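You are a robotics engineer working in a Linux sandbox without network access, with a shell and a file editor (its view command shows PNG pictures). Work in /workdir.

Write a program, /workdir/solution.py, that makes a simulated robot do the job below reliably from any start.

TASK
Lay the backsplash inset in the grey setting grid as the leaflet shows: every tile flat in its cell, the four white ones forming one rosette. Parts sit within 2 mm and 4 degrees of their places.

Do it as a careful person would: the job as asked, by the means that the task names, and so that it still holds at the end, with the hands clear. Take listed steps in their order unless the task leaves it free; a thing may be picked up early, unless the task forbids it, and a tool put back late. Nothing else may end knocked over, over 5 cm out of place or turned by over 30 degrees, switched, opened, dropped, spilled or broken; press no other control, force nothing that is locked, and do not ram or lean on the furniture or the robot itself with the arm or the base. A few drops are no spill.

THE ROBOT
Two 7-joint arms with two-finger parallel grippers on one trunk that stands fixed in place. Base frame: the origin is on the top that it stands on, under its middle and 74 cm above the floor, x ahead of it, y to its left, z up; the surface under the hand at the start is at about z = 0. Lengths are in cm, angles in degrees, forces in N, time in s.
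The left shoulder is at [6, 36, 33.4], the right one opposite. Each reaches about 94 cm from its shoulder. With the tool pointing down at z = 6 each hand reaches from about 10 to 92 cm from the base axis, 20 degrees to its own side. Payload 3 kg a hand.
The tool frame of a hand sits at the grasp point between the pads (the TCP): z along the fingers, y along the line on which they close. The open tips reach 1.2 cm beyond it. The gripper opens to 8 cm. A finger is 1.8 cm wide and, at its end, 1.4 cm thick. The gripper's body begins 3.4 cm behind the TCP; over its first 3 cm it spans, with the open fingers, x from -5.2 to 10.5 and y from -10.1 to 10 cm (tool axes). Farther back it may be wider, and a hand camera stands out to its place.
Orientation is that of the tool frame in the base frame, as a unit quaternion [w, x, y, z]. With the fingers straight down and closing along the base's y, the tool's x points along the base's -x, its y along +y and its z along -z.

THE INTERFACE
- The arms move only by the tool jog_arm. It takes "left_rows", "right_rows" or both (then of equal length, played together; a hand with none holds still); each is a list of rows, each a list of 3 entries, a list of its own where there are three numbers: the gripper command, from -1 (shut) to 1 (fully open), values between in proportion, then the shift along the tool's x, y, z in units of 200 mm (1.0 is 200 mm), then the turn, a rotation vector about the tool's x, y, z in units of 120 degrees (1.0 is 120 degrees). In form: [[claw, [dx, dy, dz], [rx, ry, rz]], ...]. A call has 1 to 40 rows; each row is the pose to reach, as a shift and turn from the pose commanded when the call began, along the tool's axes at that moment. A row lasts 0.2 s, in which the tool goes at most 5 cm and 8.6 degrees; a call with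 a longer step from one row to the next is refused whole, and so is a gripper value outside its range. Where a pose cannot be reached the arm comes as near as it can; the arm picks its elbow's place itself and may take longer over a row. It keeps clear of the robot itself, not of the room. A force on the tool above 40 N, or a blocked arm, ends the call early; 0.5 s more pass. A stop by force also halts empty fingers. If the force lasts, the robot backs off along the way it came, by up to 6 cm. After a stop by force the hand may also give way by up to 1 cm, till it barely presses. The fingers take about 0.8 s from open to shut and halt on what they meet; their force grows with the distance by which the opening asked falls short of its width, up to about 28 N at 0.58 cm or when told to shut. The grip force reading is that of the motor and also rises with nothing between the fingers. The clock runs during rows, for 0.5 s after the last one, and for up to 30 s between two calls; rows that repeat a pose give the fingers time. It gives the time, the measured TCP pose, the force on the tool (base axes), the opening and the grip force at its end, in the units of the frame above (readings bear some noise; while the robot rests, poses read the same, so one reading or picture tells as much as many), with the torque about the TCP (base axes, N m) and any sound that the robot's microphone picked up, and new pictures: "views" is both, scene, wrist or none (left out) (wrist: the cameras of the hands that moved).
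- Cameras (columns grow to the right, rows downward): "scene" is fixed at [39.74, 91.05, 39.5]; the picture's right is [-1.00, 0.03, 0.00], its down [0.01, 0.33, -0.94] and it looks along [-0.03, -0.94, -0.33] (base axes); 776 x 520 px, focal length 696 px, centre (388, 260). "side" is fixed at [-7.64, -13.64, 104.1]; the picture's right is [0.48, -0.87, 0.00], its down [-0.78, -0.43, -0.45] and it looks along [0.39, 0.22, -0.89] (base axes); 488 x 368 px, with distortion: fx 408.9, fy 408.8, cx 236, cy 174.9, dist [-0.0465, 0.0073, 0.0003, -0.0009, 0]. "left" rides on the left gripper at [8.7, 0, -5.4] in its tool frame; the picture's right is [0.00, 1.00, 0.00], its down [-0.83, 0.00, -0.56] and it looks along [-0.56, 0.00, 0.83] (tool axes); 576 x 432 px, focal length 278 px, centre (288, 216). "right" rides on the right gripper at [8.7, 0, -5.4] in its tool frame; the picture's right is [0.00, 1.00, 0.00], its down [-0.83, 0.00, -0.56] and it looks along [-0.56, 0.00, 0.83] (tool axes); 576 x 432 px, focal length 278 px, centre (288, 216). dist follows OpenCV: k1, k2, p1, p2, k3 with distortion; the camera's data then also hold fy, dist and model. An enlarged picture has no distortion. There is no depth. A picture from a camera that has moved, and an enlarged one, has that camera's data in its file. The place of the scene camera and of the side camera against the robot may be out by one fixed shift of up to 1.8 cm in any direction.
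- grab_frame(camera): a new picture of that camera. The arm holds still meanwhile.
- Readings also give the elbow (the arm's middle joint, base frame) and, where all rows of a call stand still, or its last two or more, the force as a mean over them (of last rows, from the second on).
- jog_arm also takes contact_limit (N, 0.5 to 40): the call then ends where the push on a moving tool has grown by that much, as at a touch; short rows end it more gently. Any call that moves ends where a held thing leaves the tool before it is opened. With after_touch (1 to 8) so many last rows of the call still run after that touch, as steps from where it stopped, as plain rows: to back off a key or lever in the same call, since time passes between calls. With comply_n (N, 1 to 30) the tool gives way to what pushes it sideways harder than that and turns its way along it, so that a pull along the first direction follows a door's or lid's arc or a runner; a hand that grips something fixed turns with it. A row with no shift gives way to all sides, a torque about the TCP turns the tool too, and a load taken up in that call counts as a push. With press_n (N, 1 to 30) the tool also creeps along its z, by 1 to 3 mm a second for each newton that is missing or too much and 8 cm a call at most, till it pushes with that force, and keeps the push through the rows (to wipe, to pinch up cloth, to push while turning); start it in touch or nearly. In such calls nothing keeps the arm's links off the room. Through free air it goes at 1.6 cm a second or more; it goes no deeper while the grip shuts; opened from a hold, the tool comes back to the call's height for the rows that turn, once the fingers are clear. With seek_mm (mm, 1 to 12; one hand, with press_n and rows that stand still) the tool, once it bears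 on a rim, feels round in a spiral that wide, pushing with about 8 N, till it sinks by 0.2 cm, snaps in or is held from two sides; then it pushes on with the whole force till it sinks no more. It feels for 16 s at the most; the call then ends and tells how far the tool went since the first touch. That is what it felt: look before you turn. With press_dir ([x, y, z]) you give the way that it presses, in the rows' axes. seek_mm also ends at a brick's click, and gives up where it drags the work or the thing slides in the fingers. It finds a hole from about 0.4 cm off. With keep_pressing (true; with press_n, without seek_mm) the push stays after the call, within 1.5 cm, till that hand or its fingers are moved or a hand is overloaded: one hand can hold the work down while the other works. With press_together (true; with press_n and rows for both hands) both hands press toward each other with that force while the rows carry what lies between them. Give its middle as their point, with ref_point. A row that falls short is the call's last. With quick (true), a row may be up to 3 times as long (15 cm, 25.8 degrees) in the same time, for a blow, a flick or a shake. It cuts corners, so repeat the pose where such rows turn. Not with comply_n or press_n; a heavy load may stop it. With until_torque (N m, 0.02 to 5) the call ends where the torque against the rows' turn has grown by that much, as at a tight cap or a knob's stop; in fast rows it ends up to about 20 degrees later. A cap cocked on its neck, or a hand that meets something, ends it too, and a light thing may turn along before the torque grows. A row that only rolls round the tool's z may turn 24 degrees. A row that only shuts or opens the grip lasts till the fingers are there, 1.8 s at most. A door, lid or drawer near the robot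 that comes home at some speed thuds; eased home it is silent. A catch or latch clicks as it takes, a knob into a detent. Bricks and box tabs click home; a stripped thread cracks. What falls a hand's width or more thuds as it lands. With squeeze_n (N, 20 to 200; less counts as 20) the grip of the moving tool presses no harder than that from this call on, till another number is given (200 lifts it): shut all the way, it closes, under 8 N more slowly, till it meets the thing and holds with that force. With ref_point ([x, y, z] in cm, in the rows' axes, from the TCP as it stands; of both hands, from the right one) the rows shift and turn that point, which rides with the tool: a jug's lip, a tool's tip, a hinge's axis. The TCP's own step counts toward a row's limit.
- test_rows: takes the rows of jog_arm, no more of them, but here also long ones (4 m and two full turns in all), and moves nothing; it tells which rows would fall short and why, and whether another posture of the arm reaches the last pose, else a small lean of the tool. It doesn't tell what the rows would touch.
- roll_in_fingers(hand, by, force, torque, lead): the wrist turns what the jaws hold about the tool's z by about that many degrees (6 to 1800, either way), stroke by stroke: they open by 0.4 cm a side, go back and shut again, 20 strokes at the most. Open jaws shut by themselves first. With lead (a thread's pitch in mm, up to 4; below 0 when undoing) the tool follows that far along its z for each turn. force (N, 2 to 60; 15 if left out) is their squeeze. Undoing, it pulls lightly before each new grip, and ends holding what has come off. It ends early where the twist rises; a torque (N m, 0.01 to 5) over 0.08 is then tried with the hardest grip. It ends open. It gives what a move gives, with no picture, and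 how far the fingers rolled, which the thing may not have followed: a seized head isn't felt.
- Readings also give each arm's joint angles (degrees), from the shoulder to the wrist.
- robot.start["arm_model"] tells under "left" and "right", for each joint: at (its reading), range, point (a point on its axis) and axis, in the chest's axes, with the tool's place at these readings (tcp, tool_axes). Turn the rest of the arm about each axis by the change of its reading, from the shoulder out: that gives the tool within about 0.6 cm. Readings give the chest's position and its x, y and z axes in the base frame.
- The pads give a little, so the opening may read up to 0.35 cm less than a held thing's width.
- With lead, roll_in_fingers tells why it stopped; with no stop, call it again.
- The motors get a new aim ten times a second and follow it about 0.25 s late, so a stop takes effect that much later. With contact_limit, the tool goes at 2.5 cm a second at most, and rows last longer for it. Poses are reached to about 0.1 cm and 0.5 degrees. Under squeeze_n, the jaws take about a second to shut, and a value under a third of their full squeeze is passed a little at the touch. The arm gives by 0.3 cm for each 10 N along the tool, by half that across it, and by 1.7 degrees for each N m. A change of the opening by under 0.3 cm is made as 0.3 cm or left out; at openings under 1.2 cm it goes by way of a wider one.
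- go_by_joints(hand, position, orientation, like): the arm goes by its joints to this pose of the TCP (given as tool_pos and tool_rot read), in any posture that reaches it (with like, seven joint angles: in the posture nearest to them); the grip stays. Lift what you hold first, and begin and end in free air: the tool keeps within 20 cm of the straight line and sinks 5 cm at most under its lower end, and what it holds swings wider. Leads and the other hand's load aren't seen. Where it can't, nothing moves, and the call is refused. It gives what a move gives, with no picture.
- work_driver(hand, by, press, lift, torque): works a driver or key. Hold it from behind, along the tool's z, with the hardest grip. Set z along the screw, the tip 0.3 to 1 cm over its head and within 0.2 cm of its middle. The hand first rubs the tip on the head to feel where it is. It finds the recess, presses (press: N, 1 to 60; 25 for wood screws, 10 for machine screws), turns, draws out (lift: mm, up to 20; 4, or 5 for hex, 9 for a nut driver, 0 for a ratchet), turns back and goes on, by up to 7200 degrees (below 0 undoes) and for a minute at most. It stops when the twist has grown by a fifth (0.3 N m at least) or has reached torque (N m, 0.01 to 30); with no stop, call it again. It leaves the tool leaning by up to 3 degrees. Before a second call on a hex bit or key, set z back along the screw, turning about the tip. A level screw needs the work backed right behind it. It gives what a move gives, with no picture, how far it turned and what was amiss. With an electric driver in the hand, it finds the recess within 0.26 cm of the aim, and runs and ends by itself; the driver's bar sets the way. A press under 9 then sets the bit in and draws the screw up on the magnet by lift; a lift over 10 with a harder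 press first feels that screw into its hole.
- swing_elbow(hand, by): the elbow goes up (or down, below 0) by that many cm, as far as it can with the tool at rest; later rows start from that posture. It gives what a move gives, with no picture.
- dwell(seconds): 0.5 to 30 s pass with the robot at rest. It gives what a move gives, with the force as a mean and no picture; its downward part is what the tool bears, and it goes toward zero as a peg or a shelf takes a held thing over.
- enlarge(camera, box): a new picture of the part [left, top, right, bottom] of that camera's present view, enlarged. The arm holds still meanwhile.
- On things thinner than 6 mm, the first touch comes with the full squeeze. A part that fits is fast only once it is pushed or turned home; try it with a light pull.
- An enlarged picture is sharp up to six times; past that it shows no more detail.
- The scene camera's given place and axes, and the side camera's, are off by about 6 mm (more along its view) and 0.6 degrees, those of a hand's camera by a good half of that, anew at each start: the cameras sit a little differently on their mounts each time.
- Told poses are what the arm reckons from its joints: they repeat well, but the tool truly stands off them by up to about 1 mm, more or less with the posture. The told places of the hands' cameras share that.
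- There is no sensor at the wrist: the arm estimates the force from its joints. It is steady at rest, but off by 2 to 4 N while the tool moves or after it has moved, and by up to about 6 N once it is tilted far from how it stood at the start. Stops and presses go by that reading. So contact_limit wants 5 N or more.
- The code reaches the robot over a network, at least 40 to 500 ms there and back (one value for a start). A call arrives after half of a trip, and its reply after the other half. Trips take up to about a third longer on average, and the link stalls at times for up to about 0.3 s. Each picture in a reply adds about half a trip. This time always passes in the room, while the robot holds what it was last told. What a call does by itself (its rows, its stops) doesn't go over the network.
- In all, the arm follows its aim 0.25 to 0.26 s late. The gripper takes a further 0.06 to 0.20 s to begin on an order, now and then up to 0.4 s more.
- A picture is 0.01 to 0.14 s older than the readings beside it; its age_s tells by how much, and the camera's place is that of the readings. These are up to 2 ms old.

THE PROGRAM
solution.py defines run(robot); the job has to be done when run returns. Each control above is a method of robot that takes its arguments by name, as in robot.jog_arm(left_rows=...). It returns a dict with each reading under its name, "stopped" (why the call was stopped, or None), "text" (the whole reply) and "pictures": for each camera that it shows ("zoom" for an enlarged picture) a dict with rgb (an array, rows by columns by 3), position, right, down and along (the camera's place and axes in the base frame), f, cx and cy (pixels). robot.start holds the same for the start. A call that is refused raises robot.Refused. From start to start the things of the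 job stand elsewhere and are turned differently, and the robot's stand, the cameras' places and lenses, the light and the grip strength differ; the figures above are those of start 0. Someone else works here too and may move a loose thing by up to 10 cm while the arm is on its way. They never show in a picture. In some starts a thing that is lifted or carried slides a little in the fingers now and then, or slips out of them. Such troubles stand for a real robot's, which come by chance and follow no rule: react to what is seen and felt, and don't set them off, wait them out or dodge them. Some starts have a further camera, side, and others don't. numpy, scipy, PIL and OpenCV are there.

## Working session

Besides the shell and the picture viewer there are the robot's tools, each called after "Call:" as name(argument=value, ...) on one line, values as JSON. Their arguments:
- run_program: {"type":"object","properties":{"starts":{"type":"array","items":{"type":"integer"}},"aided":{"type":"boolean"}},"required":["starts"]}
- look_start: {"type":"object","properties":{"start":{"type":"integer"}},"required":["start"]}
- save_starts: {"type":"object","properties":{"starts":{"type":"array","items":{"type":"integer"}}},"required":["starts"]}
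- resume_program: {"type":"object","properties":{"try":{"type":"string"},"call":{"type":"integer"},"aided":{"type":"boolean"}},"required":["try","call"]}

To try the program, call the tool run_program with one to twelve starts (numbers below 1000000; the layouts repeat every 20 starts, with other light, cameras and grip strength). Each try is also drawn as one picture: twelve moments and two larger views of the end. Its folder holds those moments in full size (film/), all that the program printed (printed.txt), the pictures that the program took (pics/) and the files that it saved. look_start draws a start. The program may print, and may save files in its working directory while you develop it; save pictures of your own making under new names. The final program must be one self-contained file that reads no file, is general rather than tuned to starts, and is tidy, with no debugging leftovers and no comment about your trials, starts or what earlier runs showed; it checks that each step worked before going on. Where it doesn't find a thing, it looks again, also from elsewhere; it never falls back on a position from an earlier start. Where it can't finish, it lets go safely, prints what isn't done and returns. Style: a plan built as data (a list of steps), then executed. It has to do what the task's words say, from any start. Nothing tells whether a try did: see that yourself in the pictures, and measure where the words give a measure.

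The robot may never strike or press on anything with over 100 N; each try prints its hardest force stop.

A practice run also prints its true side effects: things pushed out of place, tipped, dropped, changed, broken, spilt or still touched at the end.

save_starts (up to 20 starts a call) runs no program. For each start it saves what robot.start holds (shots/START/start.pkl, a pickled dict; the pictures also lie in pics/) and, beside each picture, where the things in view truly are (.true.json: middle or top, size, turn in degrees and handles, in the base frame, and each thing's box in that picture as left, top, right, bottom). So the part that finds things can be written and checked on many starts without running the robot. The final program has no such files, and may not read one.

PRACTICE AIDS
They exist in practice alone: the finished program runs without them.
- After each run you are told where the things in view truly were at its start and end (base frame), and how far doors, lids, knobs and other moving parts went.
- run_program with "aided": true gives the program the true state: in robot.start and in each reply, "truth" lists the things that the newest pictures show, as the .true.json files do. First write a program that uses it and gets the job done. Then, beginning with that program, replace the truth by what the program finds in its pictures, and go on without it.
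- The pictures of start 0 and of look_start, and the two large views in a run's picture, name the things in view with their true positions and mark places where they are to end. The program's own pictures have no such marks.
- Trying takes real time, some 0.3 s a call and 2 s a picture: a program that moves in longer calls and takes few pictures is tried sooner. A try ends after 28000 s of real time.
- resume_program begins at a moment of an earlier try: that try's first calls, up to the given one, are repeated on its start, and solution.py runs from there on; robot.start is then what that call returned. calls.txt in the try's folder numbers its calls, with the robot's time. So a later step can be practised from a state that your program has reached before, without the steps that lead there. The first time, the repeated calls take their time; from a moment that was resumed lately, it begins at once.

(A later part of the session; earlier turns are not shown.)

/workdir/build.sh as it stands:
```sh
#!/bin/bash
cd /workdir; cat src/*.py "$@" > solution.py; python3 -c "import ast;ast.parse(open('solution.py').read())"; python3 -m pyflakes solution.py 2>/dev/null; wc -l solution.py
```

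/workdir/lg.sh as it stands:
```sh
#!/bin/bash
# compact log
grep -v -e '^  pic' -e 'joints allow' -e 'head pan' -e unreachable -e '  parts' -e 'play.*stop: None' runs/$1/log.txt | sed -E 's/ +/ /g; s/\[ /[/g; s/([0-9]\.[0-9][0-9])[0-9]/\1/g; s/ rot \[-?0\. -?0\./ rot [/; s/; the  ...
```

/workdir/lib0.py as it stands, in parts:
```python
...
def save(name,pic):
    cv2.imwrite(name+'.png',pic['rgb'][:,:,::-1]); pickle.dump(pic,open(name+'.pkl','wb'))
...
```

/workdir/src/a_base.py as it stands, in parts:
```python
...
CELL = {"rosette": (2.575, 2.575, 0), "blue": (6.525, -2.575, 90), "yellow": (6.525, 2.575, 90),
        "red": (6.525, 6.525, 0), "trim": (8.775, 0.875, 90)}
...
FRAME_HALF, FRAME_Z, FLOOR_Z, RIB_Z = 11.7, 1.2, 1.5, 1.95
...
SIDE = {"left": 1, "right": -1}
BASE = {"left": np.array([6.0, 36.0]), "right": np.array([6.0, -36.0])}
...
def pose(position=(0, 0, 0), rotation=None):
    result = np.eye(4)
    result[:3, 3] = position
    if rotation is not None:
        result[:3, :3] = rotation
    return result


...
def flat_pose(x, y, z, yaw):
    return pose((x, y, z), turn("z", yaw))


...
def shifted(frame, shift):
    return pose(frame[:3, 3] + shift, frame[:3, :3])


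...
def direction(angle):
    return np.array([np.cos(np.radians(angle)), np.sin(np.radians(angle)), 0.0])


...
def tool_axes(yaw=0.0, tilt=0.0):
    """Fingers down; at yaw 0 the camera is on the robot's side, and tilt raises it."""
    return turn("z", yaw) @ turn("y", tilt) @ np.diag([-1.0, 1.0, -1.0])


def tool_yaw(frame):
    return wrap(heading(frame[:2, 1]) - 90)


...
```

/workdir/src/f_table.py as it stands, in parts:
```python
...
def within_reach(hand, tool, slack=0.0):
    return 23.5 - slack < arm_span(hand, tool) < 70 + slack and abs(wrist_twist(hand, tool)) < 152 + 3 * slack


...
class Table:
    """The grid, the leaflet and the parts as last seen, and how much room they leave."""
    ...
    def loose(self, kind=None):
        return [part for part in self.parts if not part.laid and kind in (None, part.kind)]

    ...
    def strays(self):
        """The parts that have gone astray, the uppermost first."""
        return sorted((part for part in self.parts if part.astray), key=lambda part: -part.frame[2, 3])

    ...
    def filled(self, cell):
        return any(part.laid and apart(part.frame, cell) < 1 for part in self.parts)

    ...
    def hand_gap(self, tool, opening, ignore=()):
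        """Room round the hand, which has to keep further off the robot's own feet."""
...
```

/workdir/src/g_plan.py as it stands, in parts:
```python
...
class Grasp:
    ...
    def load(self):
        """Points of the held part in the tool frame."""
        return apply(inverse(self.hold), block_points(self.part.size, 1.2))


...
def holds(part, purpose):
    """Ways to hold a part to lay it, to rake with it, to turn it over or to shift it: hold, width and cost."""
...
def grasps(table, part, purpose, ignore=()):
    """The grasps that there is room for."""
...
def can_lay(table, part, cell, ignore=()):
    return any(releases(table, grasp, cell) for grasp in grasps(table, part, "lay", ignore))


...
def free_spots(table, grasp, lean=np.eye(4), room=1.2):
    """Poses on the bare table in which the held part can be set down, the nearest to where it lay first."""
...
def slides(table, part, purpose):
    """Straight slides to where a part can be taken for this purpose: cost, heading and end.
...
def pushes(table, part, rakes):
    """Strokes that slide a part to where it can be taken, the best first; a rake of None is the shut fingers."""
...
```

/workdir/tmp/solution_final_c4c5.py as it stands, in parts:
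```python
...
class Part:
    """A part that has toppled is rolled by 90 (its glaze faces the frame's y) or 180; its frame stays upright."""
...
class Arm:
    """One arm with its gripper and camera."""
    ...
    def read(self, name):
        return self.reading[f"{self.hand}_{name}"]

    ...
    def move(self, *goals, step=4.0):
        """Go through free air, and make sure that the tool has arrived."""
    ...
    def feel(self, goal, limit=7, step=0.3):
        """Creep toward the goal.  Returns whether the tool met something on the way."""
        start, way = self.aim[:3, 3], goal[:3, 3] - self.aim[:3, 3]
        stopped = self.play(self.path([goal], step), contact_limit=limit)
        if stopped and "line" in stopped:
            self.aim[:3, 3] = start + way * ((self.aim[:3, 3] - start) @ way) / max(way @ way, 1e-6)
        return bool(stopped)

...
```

View /workdir/tmp/a.png

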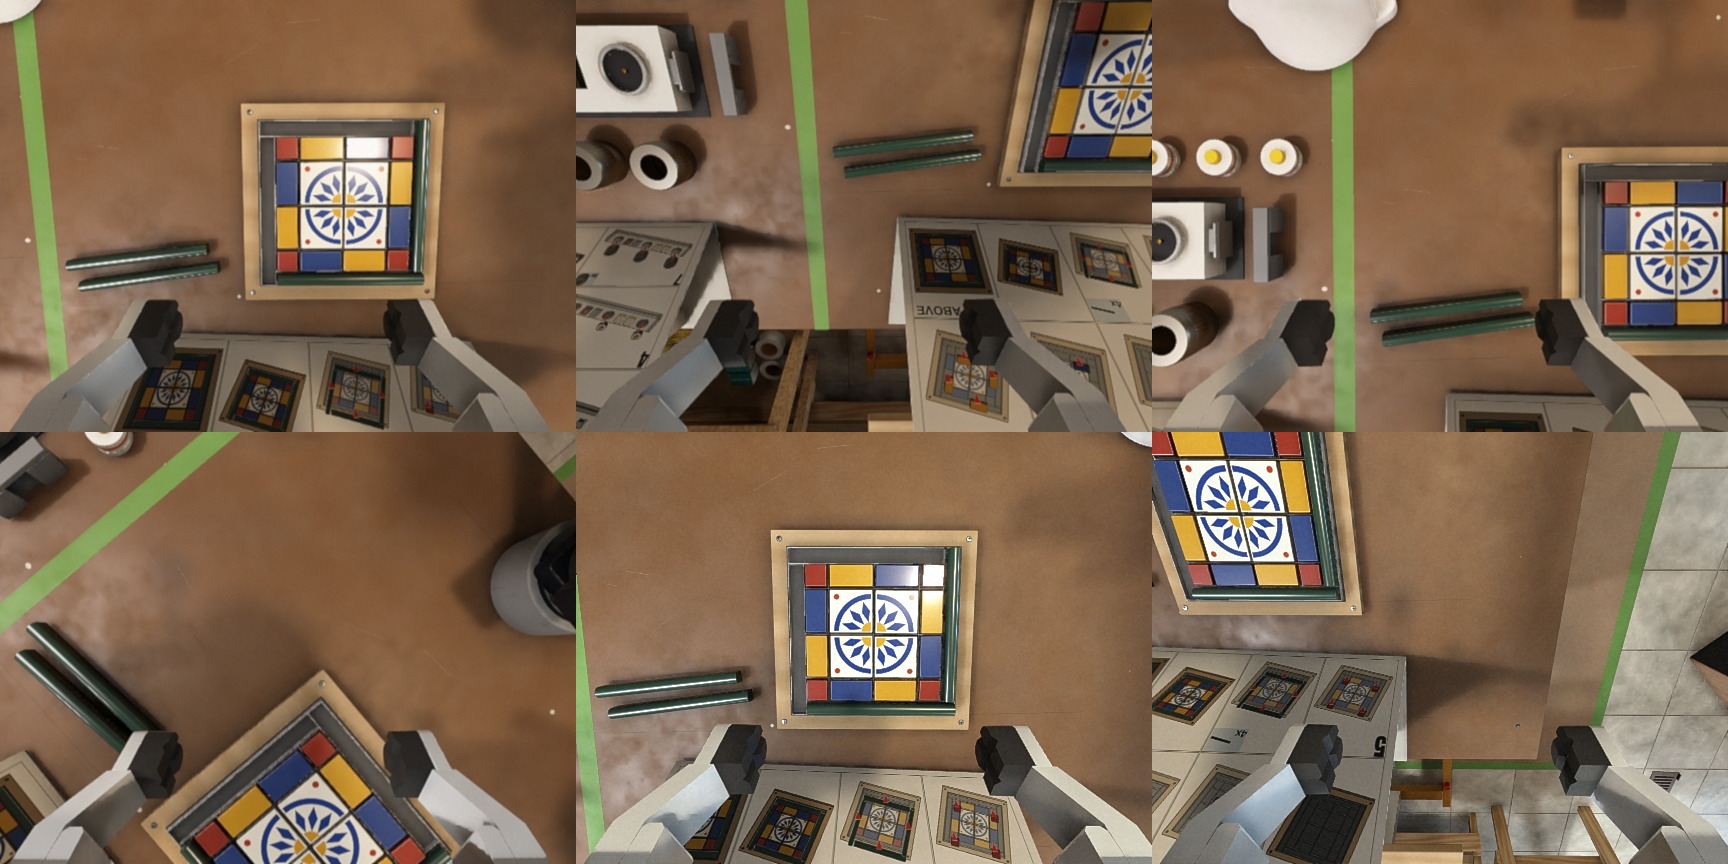

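```bash
cd /workdir && cat exp9.py; cat runs/051_start220/printed.txt | head -30; head -3 runs/051_start220/calls.txt; grep -n 'rake\|stroke' runs/052_start17/log.txt | head -3; python3 - <<'E'
from PIL import Image
im=Image.open('runs/052_start17/film/06_753s.png'); print(im.size)
im.save('tmp/a.png')
E
```

```text
def run(robot):
    arm = Arm(robot, "right"); arm.grip = 0
    t0 = arm.tool
    trim = pose((24.1, 39.1, 1.6), turn("z", 160) @ turn("y", 4))
    tip = inverse(t0) @ np.r_[apply(trim, (8.6, 0, -0.3)), 1]
    arm.move(shifted(arm.aim, (3, 0, 3)), step=1)
    for a in (175, 155, 135, 120):
        R = turn("z", a - 160) @ t0[:3, :3]
        def at(r, dz=0):
            p = np.r_[BASE["left"] - r * direction(a)[:2], 0]; q = p - R @ tip[:3]; q[2] = t0[2, 3] + dz
            return pose(q, R)
        arm.move(at(12.5, 3), step=2); arm.move(at(11), step=1)
        hit = arm.feel(at(6), limit=5, step=0.15)
        p = (arm.tool @ tip)[:2] - BASE["left"]
        print(a, hit, p.round(2), round(np.linalg.norm(p), 2), arm.read("ft_force"), arm.read("opening"))
        arm.move(at(12.5), at(12.5, 3), step=1)
175 True [ 7.2  -0.67] 7.23 [1.2, 0.5, 0.5] 1.36
155 True [ 6.5  -3.09] 7.2 [0.7, -0.1, 0.3] 1.36
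135 True [ 5.08 -5.06] 7.17 [0.7, -0.6, 0.4] 1.36
120 True [ 3.71 -6.55] 7.53 [0.6, -0.9, -0.3] 1.36
1 2.8 s jog_arm
2 4.6 s go_by_joints
3 5.8 s jog_arm
359:756s stroke [25.931 43.476  3.733] yaw 20.0 tilt 165.6 [31.087 29.309  3.733] yaw 20.0 tilt 165.6
361:  TROUBLE in stroke: the right arm fell short of its aim
383:809s stroke [26.102 43.474  2.813] yaw 20.0 tilt 167.4 [31.258 29.307  2.813] yaw 20.0 tilt 167.4
(640, 400)
```

View /workdir/tmp/a.png

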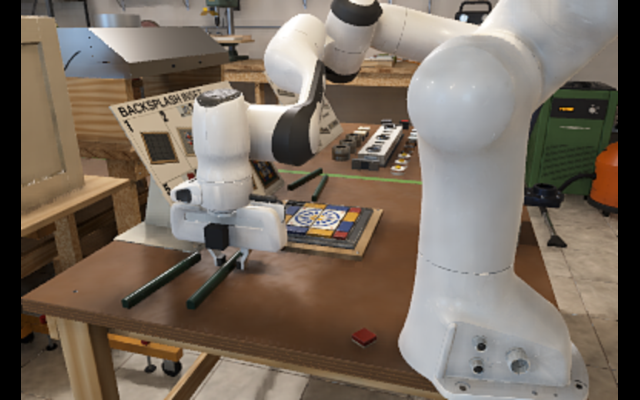

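```bash
cd /workdir && awk '$2>745 && $2<765' runs/052_start17/calls.txt; sed -n 350,362p runs/052_start17/log.txt | cut -c1-260; cat > exp10.py <<'E'

def run(robot):
    robot.start = robot.dwell(seconds=0.5)
    arm = Arm(robot, "right"); arm.grip = 0
    t0 = arm.tool
    print(t0.round(2), arm.read("opening"))
    # trim frame in tool: held 4.8 off its middle, tip 13.4 from the TCP toward tool +x
    tip = np.array([13.4, 0, 1.52 - 0.7, 1])
    arm.move(shifted(arm.aim, (0, 0, 4)), step=1)
    for a in (20, 0, 35):
        R = tool_axes(a, -12)
        def at(r, z):
            p = np.r_[BASE["left"] + r * direction(a)[:2], z]
            return pose(p - R @ tip[:3], R)
        arm.move(at(13, 6), step=2)
        for z in (6, 4, 2.5):
            arm.move(at(13, z), at(11, z), step=1)
            hit = arm.feel(at(6, z), limit=5, step=0.15)
            p = (arm.tool @ tip)[:3] - np.r_[BASE["left"], 0]
            print(a, z, hit, p.round(2), round(np.linalg.norm(p[:2]), 2), arm.read("ft_force"), arm.read("opening"))
            if a == 20 and z == 4: robot.grab_frame(camera="scene"); robot.grab_frame(camera="right")
            arm.move(at(13, z), step=1)
        arm.move(at(13, 6), step=1)
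E
./build.sh exp10.py
```

```text
430 747.3 s jog_arm
431 748.5 s jog_arm
432 750.0 s jog_arm
433 752.5 s jog_arm
434 754.4 s jog_arm
435 755.8 s jog_arm
436 756.2 s test_rows
437 760.8 s jog_arm
438 761.9 s jog_arm
439 763.4 s jog_arm
440 763.9 s test_rows
441 764.4 s test_rows
  sound gives 3.73
  touch gives 0.01
741s lay red 3
741s shift red [17.573 37.603 -0.   ]
741s slide red [17.573 37.603 -0.   ]
741s pick right trim [43.85  28.822 -0.001] yaw 90 hold [-4.8   0.    1.52] tilt 0 w 1.4 op 2.7
  pic 67 aim_at
  fit aim_at trim at [43.832 28.789 -0.002] d [-0.032  0.018 -0.001] rot [-0.     0.    -0.064] share 0.68
  play t=752.5 settle goal [43.801 23.989  1.556] at [43.78 24.02  1.52] F [2.0, 0.0, -0.2] op 2.7 q [17, 76, 59, 80, -68, 63, -2] stop: None
756s stroke [25.931 43.476  3.733] yaw 20.0 tilt 165.6 [31.087 29.309  3.733] yaw 20.0 tilt 165.6
  MISS right goal [25.931 43.476  6.733] by [-0.201  0.054 -0.093] 0.3 deg F [17.0, 12.1, 0.5] op 1.41 q [45, 86, 68, 56, -79, 61, -102]
  TROUBLE in stroke: the right arm fell short of its aim
  TROUBLE in slide: the right arm fell short of its aim
1787 solution.py
```

Call:
resume_program(try="052_start17", call=435)

```text
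start 17: the program crashed; ended at 764 s after 4 calls; force stops 0; side effects: ti trim0 is still touched; picture: runs/053_start17/film.png
truly, at the start (base frame, cm): rosette tile middle [17.3, 13.6, 0.5], turned -2.0 degrees; blue border tile middle [17.6, -5.8, 0.5], turned 18.0 degrees; yellow border tile middle [14.2, -15.9, 0.5], turned 11.0 degrees; red corner tile middle [17.6, 37.6, 0.5], turned -123.0 degrees; green pencil trim middle [43.9, 28.8, 0.8], turned -90.0 degrees; rosette tile middle [21.6, 27.0, 0.5], turned -109.0 degrees; blue border tile middle [25.1, -15.5, 0.5], turned 14.0 degrees; yellow border tile middle [15.4, -27.5, 0.5], turned -35.0 degrees; red corner tile middle [28.2, 32.3, 0.5], turned -59.0 degrees; green pencil trim middle [52.2, 31.4, 0.8], turned -98.0 degrees; rosette tile middle [32.8, 20.7, 0.5], turned 179.0 degrees; blue border tile middle [33.2, -17.7, 0.5], turned 2.0 degrees; yellow border tile middle [33.3, -12.5, 0.5], turned -16.0 degrees; red corner tile middle [26.9, 38.6, 0.5], turned -85.0 degrees; green pencil trim middle [40.5, -19.8, 0.8], turned -84.0 degrees; rosette tile middle [36.4, 30.6, 0.5], turned -71.0 degrees
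truly, at the end (base frame, cm): rosette tile middle [36.8, 6.3, 2.0], turned 90.0 degrees; blue border tile middle [31.6, -2.7, 2.0], turned -1.0 degrees; yellow border tile middle [40.7, 6.3, 2.0], turned 90.0 degrees; red corner tile middle [17.6, 37.6, 0.5], turned -123.0 degrees; green pencil trim middle [35.8, 45.2, 9.6], turned -154.0 degrees; rosette tile middle [36.8, 1.3, 2.0], turned 0.0 degrees; blue border tile middle [36.7, 10.3, 2.0], turned 1.0 degrees; yellow border tile middle [36.7, -2.7, 2.0], turned 0.0 degrees; red corner tile middle [27.6, 10.4, 2.0], turned -91.0 degrees; green pencil trim middle [52.2, 31.4, 0.8], turned -98.0 degrees; rosette tile middle [31.7, 6.4, 2.0], turned 180.0 degrees; blue border tile middle [40.7, 1.2, 2.0], turned 90.0 degrees; yellow border tile middle [31.7, 10.4, 2.0], turned 0.0 degrees; red corner tile middle [27.7, -2.7, 2.0], turned -180.0 degrees; green pencil trim middle [40.5, -19.8, 0.8], turned -84.0 degrees; rosette tile middle [31.6, 1.2, 2.0], turned -90.0 degrees
[[-0.   -1.    0.   43.77]
 [-1.    0.    0.   24.01]
 [-0.    0.   -1.    3.57]
 [ 0.    0.    0.    1.  ]] 1.33
Traceback (most recent call last):
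  File "solution.py", line 1779, in run
    arm.move(at(13, 6), step=2)
    ~~~~~~~~^^^^^^^^^^^^^^^^^^^
  File "solution.py", line 723, in move
    raise Trouble(f"the {self.hand} arm fell short of its aim")
<run_path>.Trouble: the right arm fell short of its aim
```

```bash
cd /workdir && sed -i 's/tip = np.array(\[13.4/tip = np.array([-13.4/; s/R = tool_axes(a, -12)/R = tool_axes(a + 180, 12)/; s/for a in (20, 0, 35)/for a in (5, 18)/; s/at(13, 6)/at(12, 6)/g; s/at(13, z)/at(12, z)/g' exp10.py && ./build.sh exp10.py
```

```text
1787 solution.py
```

Call:
resume_program(try="052_start17", call=435)

```text
start 17: the program crashed; ended at 791 s after 15 calls; force stops 0; side effects: ti trim0 is still touched; picture: runs/054_start17/film.png
truly, at the start (base frame, cm): rosette tile middle [17.3, 13.6, 0.5], turned -2.0 degrees; blue border tile middle [17.6, -5.8, 0.5], turned 18.0 degrees; yellow border tile middle [14.2, -15.9, 0.5], turned 11.0 degrees; red corner tile middle [17.6, 37.6, 0.5], turned -123.0 degrees; green pencil trim middle [43.9, 28.8, 0.8], turned -90.0 degrees; rosette tile middle [21.6, 27.0, 0.5], turned -109.0 degrees; blue border tile middle [25.1, -15.5, 0.5], turned 14.0 degrees; yellow border tile middle [15.4, -27.5, 0.5], turned -35.0 degrees; red corner tile middle [28.2, 32.3, 0.5], turned -59.0 degrees; green pencil trim middle [52.2, 31.4, 0.8], turned -98.0 degrees; rosette tile middle [32.8, 20.7, 0.5], turned 179.0 degrees; blue border tile middle [33.2, -17.7, 0.5], turned 2.0 degrees; yellow border tile middle [33.3, -12.5, 0.5], turned -16.0 degrees; red corner tile middle [26.9, 38.6, 0.5], turned -85.0 degrees; green pencil trim middle [40.5, -19.8, 0.8], turned -84.0 degrees; rosette tile middle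 [36.4, 30.6, 0.5], turned -71.0 degrees
truly, at the end (base frame, cm): rosette tile middle [36.8, 6.3, 2.0], turned 90.0 degrees; blue border tile middle [31.6, -2.7, 2.0], turned -1.0 degrees; yellow border tile middle [40.7, 6.3, 2.0], turned 90.0 degrees; red corner tile middle [17.6, 37.6, 0.5], turned -123.0 degrees; green pencil trim middle [25.5, 41.8, 7.6], turned 17.0 degrees; rosette tile middle [36.8, 1.3, 2.0], turned 0.0 degrees; blue border tile middle [36.7, 10.3, 2.0], turned 1.0 degrees; yellow border tile middle [36.7, -2.7, 2.0], turned 0.0 degrees; red corner tile middle [27.6, 10.4, 2.0], turned -91.0 degrees; green pencil trim middle [52.2, 31.4, 0.8], turned -98.0 degrees; rosette tile middle [31.7, 6.4, 2.0], turned 180.0 degrees; blue border tile middle [40.7, 1.2, 2.0], turned 90.0 degrees; yellow border tile middle [31.7, 10.4, 2.0], turned 0.0 degrees; red corner tile middle [27.7, -2.7, 2.0], turned -180.0 degrees; green pencil trim middle [40.5, -19.8, 0.8], turned -84.0 degrees; rosette tile middle [31.6, 1.2, 2.0], turned -90.0 degrees
[[-0.   -1.    0.   43.77]
 [-1.    0.    0.   24.01]
 [-0.    0.   -1.    3.57]
 [ 0.    0.    0.    1.  ]] 1.33
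5 6 True [9.81 0.9  5.87] 9.86 [2.3, 1.3, -0.2] 1.33
5 4 True [9.83 0.92 3.9 ] 9.88 [1.6, 2.7, -0.5] 1.33
5 2.5 True [7.15 0.6  2.43] 7.17 [3.2, 0.6, -0.7] 1.33
Traceback (most recent call last):
  File "solution.py", line 1779, in run
    arm.move(at(12, 6), step=2)
    ~~~~~~~~^^^^^^^^^^^^^^^^^^^
  File "solution.py", line 723, in move
    raise Trouble(f"the {self.hand} arm fell short of its aim")
<run_path>.Trouble: the right arm fell short of its aim
```

```bash
cd /workdir
./lg.sh 052_start26 220 | grep -v assume | sed -n 18,75p; python3 - <<'E'
import pickle,glob,numpy as np
from PIL import Image
fs=sorted(glob.glob('runs/052_start26/v*.pkl'))
sel=[f for f in fs if 'search' in f][:3]
print(sel)
W=np.hstack([pickle.load(open(f,'rb'))['rgb'] for f in sel]); Image.fromarray(W).save('tmp/a.png')
E
```

```text
 fit aim_at rosette at [31.04 30.82 0.00] d [-0.00 0.03 -0. ] rot [ 0.21] share 1.00
 fit measure_hold rosette at [31.01 30.89 0.00] d [-0.00 -0.06 0.00] rot [ 0.] share 0.90
 fit check_hold rosette at [31.66 6.43 3.77] d [-0.00 0.00 0. ] rot [ 0.] share 0.97
155s put [31.62 6.42 1.57 ] yaw 90.0 tilt 0.0
162s touch rosette [31.62 6.42 1.5 ]
162s sound [array([[-1. , -0.00, 0. , 31.62], [-0.00, 1 3.269999999999996
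 play t=168.6 sound goal [31.63 6.42 3.27 ] at [31.61 6.44 3.74] F [0.7, 1.2, -0.6] op 0.0 q [13, 35, 40, 133, -51, 28, 94] stop: stopped in row 11 (right hand): the force on the tool changed by as much as was asked
 sound gives 3.74
 touch gives 0.02
169s lay rosette 2
169s pick right rosette [16.83 19.35 -0. ] yaw 96 hold [0. 0. 1.72] tilt 0 w 4.8 op 6.1
 fit aim_at rosette at [16.87 19.38 0. ] d [-0.02 0.04 0. ] rot [ -0.07] share 0.93
 fit measure_hold rosette at [16.86 19.39 -0. ] d [-0.00 0.00 -0. ] rot [ -0.] share 0.88
 play t=184.5 _amove goal [31.57 1.27 5.59 ] at [24.8 9.62 5.66] F [-1.0, 1.9, -2.6] op 0.31 q [11, 37, 50, 133, -56, 34, 62] stop: stopped in row 9 (right hand): the held thing left the tool
 MISS right goal [31.57 1.27 5.59 ] by [-6.77 8.34 0.07 ] 44.0 deg F [-1.0, 1.9, -2.6] op 0.31 q [11, 37, 50, 133, -56, 34, 62]
 TROUBLE in lay: the right arm stopped: stopped in row 9 (right hand): the held thing left the tool
184s recover
187s look_round [24.8 9.62 5.66]
187s search [24.8 9.62 5.66]
 astray [('ros', [21.8, 12.0, 1.1], -115, 19, 0)] missing {}
203s lay rosette 2
203s rescue rosette [21.76 11.97 1.05]
203s shift rosette [21.76 11.97 1.05]
203s pick right rosette [21.76 11.97 1.05] yaw 155 hold [0. 0. 1.62] tilt 0 w 4.8 op 6.1
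 fit aim_at rosette at [21.75 11.98 1.05] d [-0.00 -0.01 0. ] rot [ 0.03] share 0.97
220s put [17. 12. 0.1] yaw -135.0 tilt 0.0
228s lay rosette 2
228s pick right rosette [17. 12. 0.] yaw 135 hold [0. 0. 1.72] tilt 0 w 4.8 op 6.1
 fit aim_at rosette at [17.10 12.03 0. ] d [-0.10 0.04 0. ] rot [ -0.28] share 1.00
 fit measure_hold rosette at [17.09 12.07 -0. ] d [-0.00 -0.03 -0. ] rot [ 0.] share 1.00
 play t=241.3 _amove goal [31.62 1.22 5.51 ] at [31.59 1.14 5.54] F [1.0, 0.7, -3.2] op 2.05 q [-12, 40, 59, 140, -66, 36, 11] stop: stopped in row 9 (right hand): the held thing left the tool
 MISS right goal [31.62 1.22 5.51 ] by [-0.03 -0.08 0.03 ] 0.6 deg F [1.0, 0.7, -3.2] op 2.05 q [-12, 40, 59, 140, -66, 36, 11]
 TROUBLE in lay: the right arm stopped: stopped in row 9 (right hand): the held thing left the tool
241s recover
244s look_round [31.59 1.14 5.54]
244s search [31.59 1.14 5.54]
 astray [('ros', [28.9, 2.8, 2.3], -168, 13, 0)] missing {}
259s lay rosette 2
259s rescue rosette [28.87 2.83 2.30]
259s shift rosette [28.87 2.83 2.30]
259s look_round [28.87 2.83 2.30]
259s search [28.87 2.83 2.30]
 astray [('ros', [28.9, 2.8, 2.3], -167, 12, 0)] missing {}
296s lay rosette 2
296s rescue rosette [28.88 2.83 2.28]
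296s shift rosette [28.88 2.83 2.28]
296s look_round [28.88 2.83 2.28]
296s search [28.88 2.83 2.28]
 astray [('ros', [28.9, 2.8, 2.3], -168, 13, 0)] missing {}
332s lay rosette 2
332s rescue rosette [28.89 2.81 2.33]
332s shift rosette [28.89 2.81 2.33]
332s look_round [28.89 2.81 2.33]
332s search [28.89 2.81 2.33]
 astray [('ros', [28.9, 2.8, 2.3], -167, 13, 0)] missing {}
371s lay rosette 2
371s rescue rosette [28.88 2.81 2.31]
371s shift rosette [28.88 2.81 2.31]
['runs/052_start26/v025_search.pkl', 'runs/052_start26/v026_search.pkl', 'runs/052_start26/v027_search.pkl']
```

View /workdir/tmp/a.png

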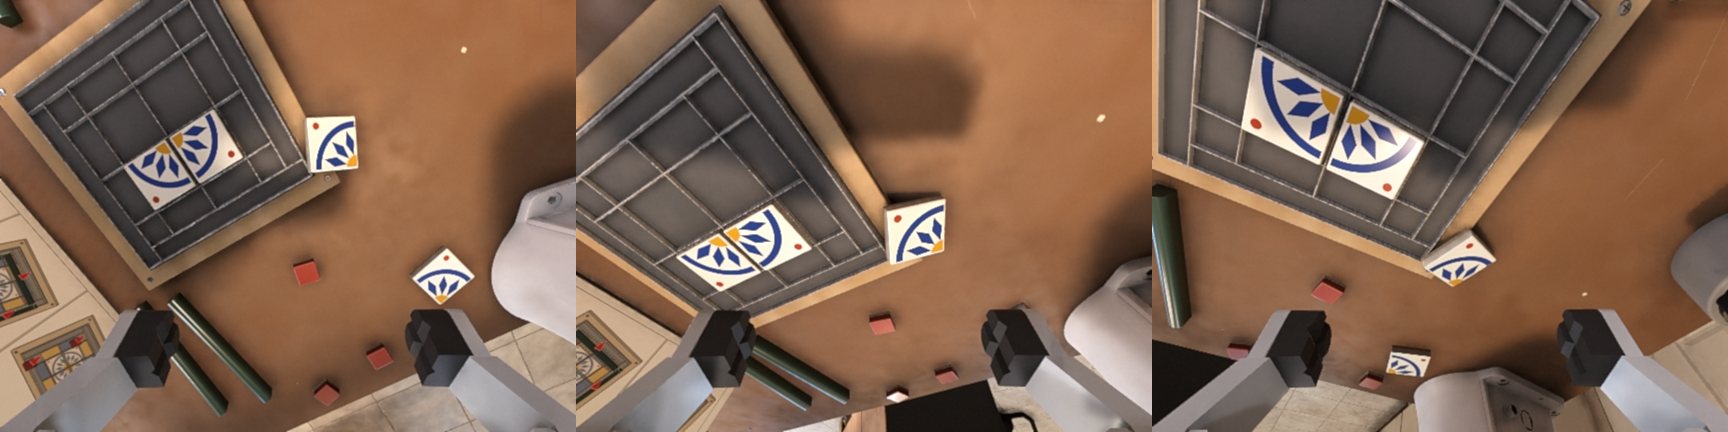

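```bash
cd /workdir && cat > t_26.py <<'E'
import pickle,glob,sys,numpy as np,time
exec(''.join(open(f).read() for f in sorted(glob.glob('src/*.py'))))
np.set_printoptions(precision=2,suppress=True,linewidth=200)
def table_of(run,n=-1):
    p=pickle.load(open(sorted(glob.glob(f'runs/{run}/v*.pkl'))[n],'rb'))
    t=Table(); t.grid=p['grid']; t.leaflet=p['leaflet']; t.parts=[Part(*q) for q in p['parts']]
    return t
if __name__=='__main__':
    t=table_of('052_start26'); part=t.strays[0]
    print(part.frame, t.grid)
    for hold,w,c in holds(part,'shift'):
        tool=part.frame@hold
        g=t.hand_gap(tool,w+0.6,[part])
        if g>-0.5 and (g>0 or abs(hold[2,2])>0.99): print(hold[:3,3],round(tool_yaw(tool)),round(g,2),[within_reach(h,tool) for h in SIDE])
    print(len(list(grasps(t,part,'shift'))))
E
python3 t_26.py; python3 - <<'E'
import pickle,glob,numpy as np
from PIL import Image
fs=sorted(glob.glob('/workdir/runs/052_start26/v*.pkl'))
sel=[f for f in fs if 'search' in f][3:7]
print(sel)
W=np.hstack([pickle.load(open(f,'rb'))['rgb'][:300,100:480] for f in sel]); Image.fromarray(W).save('/workdir/tmp/a.png')
E
```

```text
[[-0.96  0.24 -0.17 28.88]
 [-0.21 -0.97 -0.14  2.81]
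 [-0.2  -0.1   0.97  2.33]
 [ 0.    0.    0.    1.  ]] [[ 1.   -0.    0.   34.21]
 [ 0.    1.    0.    3.85]
 [ 0.    0.    1.    0.  ]
 [ 0.    0.    0.    1.  ]]
[-1.9   0.    1.62] -166 0.55 [np.True_, np.True_]
[-2.28  0.    1.66] -166 0.73 [np.True_, np.True_]
[-1.52  0.    1.66] -166 0.38 [np.True_, np.True_]
[-2.43  0.    1.72] -166 0.72 [np.True_, np.True_]
[-0.99  0.    1.72] -166 0.32 [np.True_, np.True_]
[-0.95  0.    1.62] -166 0.36 [np.True_, np.True_]
[-1.33  0.    1.66] -166 0.54 [np.True_, np.True_]
[-0.57  0.    1.66] -166 0.19 [np.True_, np.True_]
[-1.48  0.    1.72] -166 0.53 [np.True_, np.True_]
[0.   0.   1.62] -166 0.17 [np.True_, np.True_]
[-0.38  0.    1.66] -166 0.35 [np.True_, np.True_]
[0.38 0.   1.66] -166 0.0 [np.True_, np.True_]
[-0.53  0.    1.72] -166 0.34 [np.True_, np.True_]
[0.95 0.   1.62] -166 0.0 [np.True_, np.True_]
[0.57 0.   1.66] -166 0.16 [np.True_, np.True_]
[0.42 0.   1.72] -166 0.15 [np.True_, np.True_]
[1.9  0.   1.62] -166 0.0 [np.True_, np.True_]
[0.   0.   1.84] -166 0.38 [np.True_, np.True_]
[0.   0.   1.94] -166 0.48 [np.True_, np.True_]
[-0.   -1.9   1.62] -77 0.04 [np.True_, np.False_]
[-0.   -2.28  1.66] -77 0.14 [np.True_, np.False_]
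[-0.   -2.43  1.72] -77 0.13 [np.True_, np.False_]
[-0.   -0.95  1.62] -77 0.0 [np.True_, np.False_]
[0.   0.   1.62] -77 0.0 [np.True_, np.False_]
[0.   0.95 1.62] -77 0.0 [np.True_, np.False_]
[0.   1.9  1.62] -77 0.0 [np.True_, np.False_]
[0.   0.   1.84] -77 0.06 [np.True_, np.False_]
[0.   0.   1.94] -77 0.16 [np.True_, np.False_]
[ 1.9  -0.    1.62] 14 0.0 [np.True_, np.True_]
[ 0.95 -0.    1.62] 14 0.0 [np.True_, np.True_]
[ 0.57 -0.    1.66] 14 0.16 [np.True_, np.True_]
[ 0.04 -0.    1.72] 14 0.11 [np.True_, np.True_]
[0.   0.   1.62] 14 0.17 [np.True_, np.True_]
[ 0.38 -0.    1.66] 14 0.0 [np.True_, np.True_]
[-0.38  0.    1.66] 14 0.35 [np.True_, np.True_]
[ 0.53 -0.    1.72] 14 0.01 [np.True_, np.True_]
[-0.91  0.    1.72] 14 0.3 [np.True_, np.True_]
[-0.95  0.    1.62] 14 0.36 [np.True_, np.True_]
[-0.57  0.    1.66] 14 0.19 [np.True_, np.True_]
[-1.33  0.    1.66] 14 0.54 [np.True_, np.True_]
[-0.42  0.    1.72] 14 0.2 [np.True_, np.True_]
[-1.86  0.    1.72] 14 0.49 [np.True_, np.True_]
[-1.9   0.    1.62] 14 0.55 [np.True_, np.True_]
[-1.52  0.    1.66] 14 0.38 [np.True_, np.True_]
[-2.28  0.    1.66] 14 0.73 [np.True_, np.True_]
[-1.37  0.    1.72] 14 0.39 [np.True_, np.True_]
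[-2.81  0.    1.72] 14 0.68 [np.True_, np.True_]
[0.   0.   1.84] 14 0.38 [np.True_, np.True_]
[0.   0.   1.94] 14 0.48 [np.True_, np.True_]
[0.   1.9  1.62] 103 0.0 [np.False_, np.True_]
[0.   0.95 1.62] 103 0.0 [np.False_, np.True_]
[0.   0.   1.62] 103 0.0 [np.False_, np.True_]
[-0.   -0.95  1.62] 103 0.0 [np.False_, np.True_]
[-0.   -1.9   1.62] 103 0.04 [np.False_, np.True_]
[-0.   -2.28  1.66] 103 0.14 [np.False_, np.True_]
[-0.   -2.81  1.72] 103 0.08 [np.False_, np.True_]
[0.   0.   1.84] 103 0.06 [np.False_, np.True_]
[0.   0.   1.94] 103 0.16 [np.False_, np.True_]
66
['/workdir/runs/052_start26/v031_search.pkl', '/workdir/runs/052_start26/v032_search.pkl', '/workdir/runs/052_start26/v033_search.pkl', '/workdir/runs/052_start26/v034_search.pkl']
```

View /workdir/tmp/a.png

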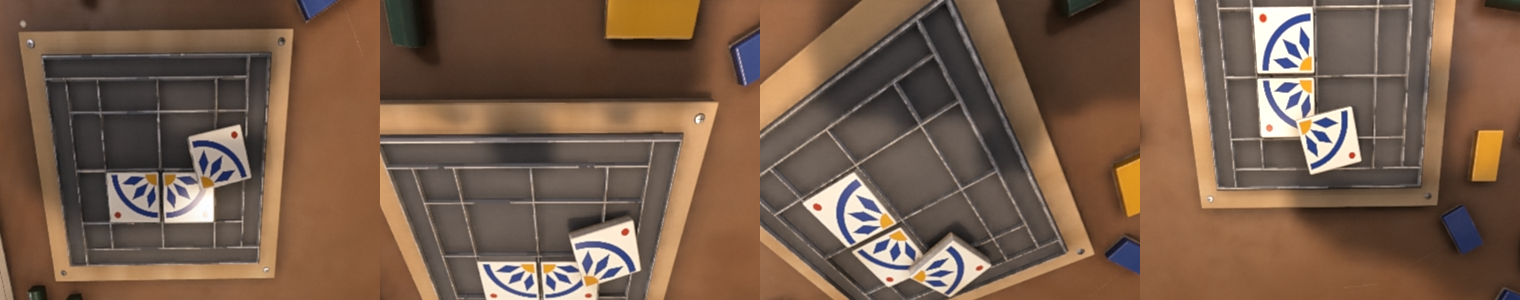

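```bash
cd /workdir && cat > tmp/t.py <<'E'
exec(open('t_26.py').read().split("if __name__")[0])
t=table_of('052_start26'); part=t.strays[0]
x,y,yaw=CELL['rosette']; cells=[t.grid@flat_pose(0,0,0,90*q)@flat_pose(x,y,FLOOR_Z,yaw) for q in range(4)]
cell=[c for c in cells if not t.filled(c)][0]
g=sorted(grasps(t,part,'shift'),key=lambda g:g.cost)[0]
spots=list(itertools.islice(free_spots(t,g),5))
print([can_lay(t,part.at(s),cell,[part]) for s in spots])
t.parts.remove(part)
print([can_lay(t,part.at(s),cell,[part]) for s in spots])
t=table_of('052_start17')
for part in t.loose():
    print(part.frame[:3,3], len(list(grasps(t,part,'shift'))), [(round(c,1),a,e[:2,3]) for c,a,e in slides(t,part,'lay')], [(round(c,1),a,e[:2,3]) for c,a,e in slides(t,part,'shift')])
    print(len(list(pushes(t,part,[None]))))
E
python3 tmp/t.py
```

```text
[False, False, False, False, False]
[True, True, True, True, True]
[ 43.02 -19.75  -0.  ] 0 [(np.float64(14.5), 185, array([ 35.05, -20.45])), (np.float64(14.5), 190, array([ 35.14, -21.14]))] [(np.float64(1.0), 5, array([ 46.01, -19.49])), (np.float64(1.0), 10, array([ 45.97, -19.23])), (np.float64(14.5), 185, array([ 35.05, -20.45])), (np.float64(14.5), 190, array([ 35.14, -21.14])), (np.float64(1.6), 275, array([ 43.45, -24.73])), (np.float64(1.6), 280, array([ 43.88, -24.67]))]
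0
[ 40.52 -21.07  -0.  ] 0 [(np.float64(1.0), 185, array([ 37.53, -21.33])), (np.float64(1.0), 190, array([ 37.57, -21.59]))] [(np.float64(14.5), 10, array([ 48.4 , -19.68])), (np.float64(1.0), 185, array([ 37.53, -21.33])), (np.float64(1.0), 190, array([ 37.57, -21.59])), (np.float64(1.0), 275, array([ 40.78, -24.06])), (np.float64(1.0), 280, array([ 41.04, -24.02]))]
0
```

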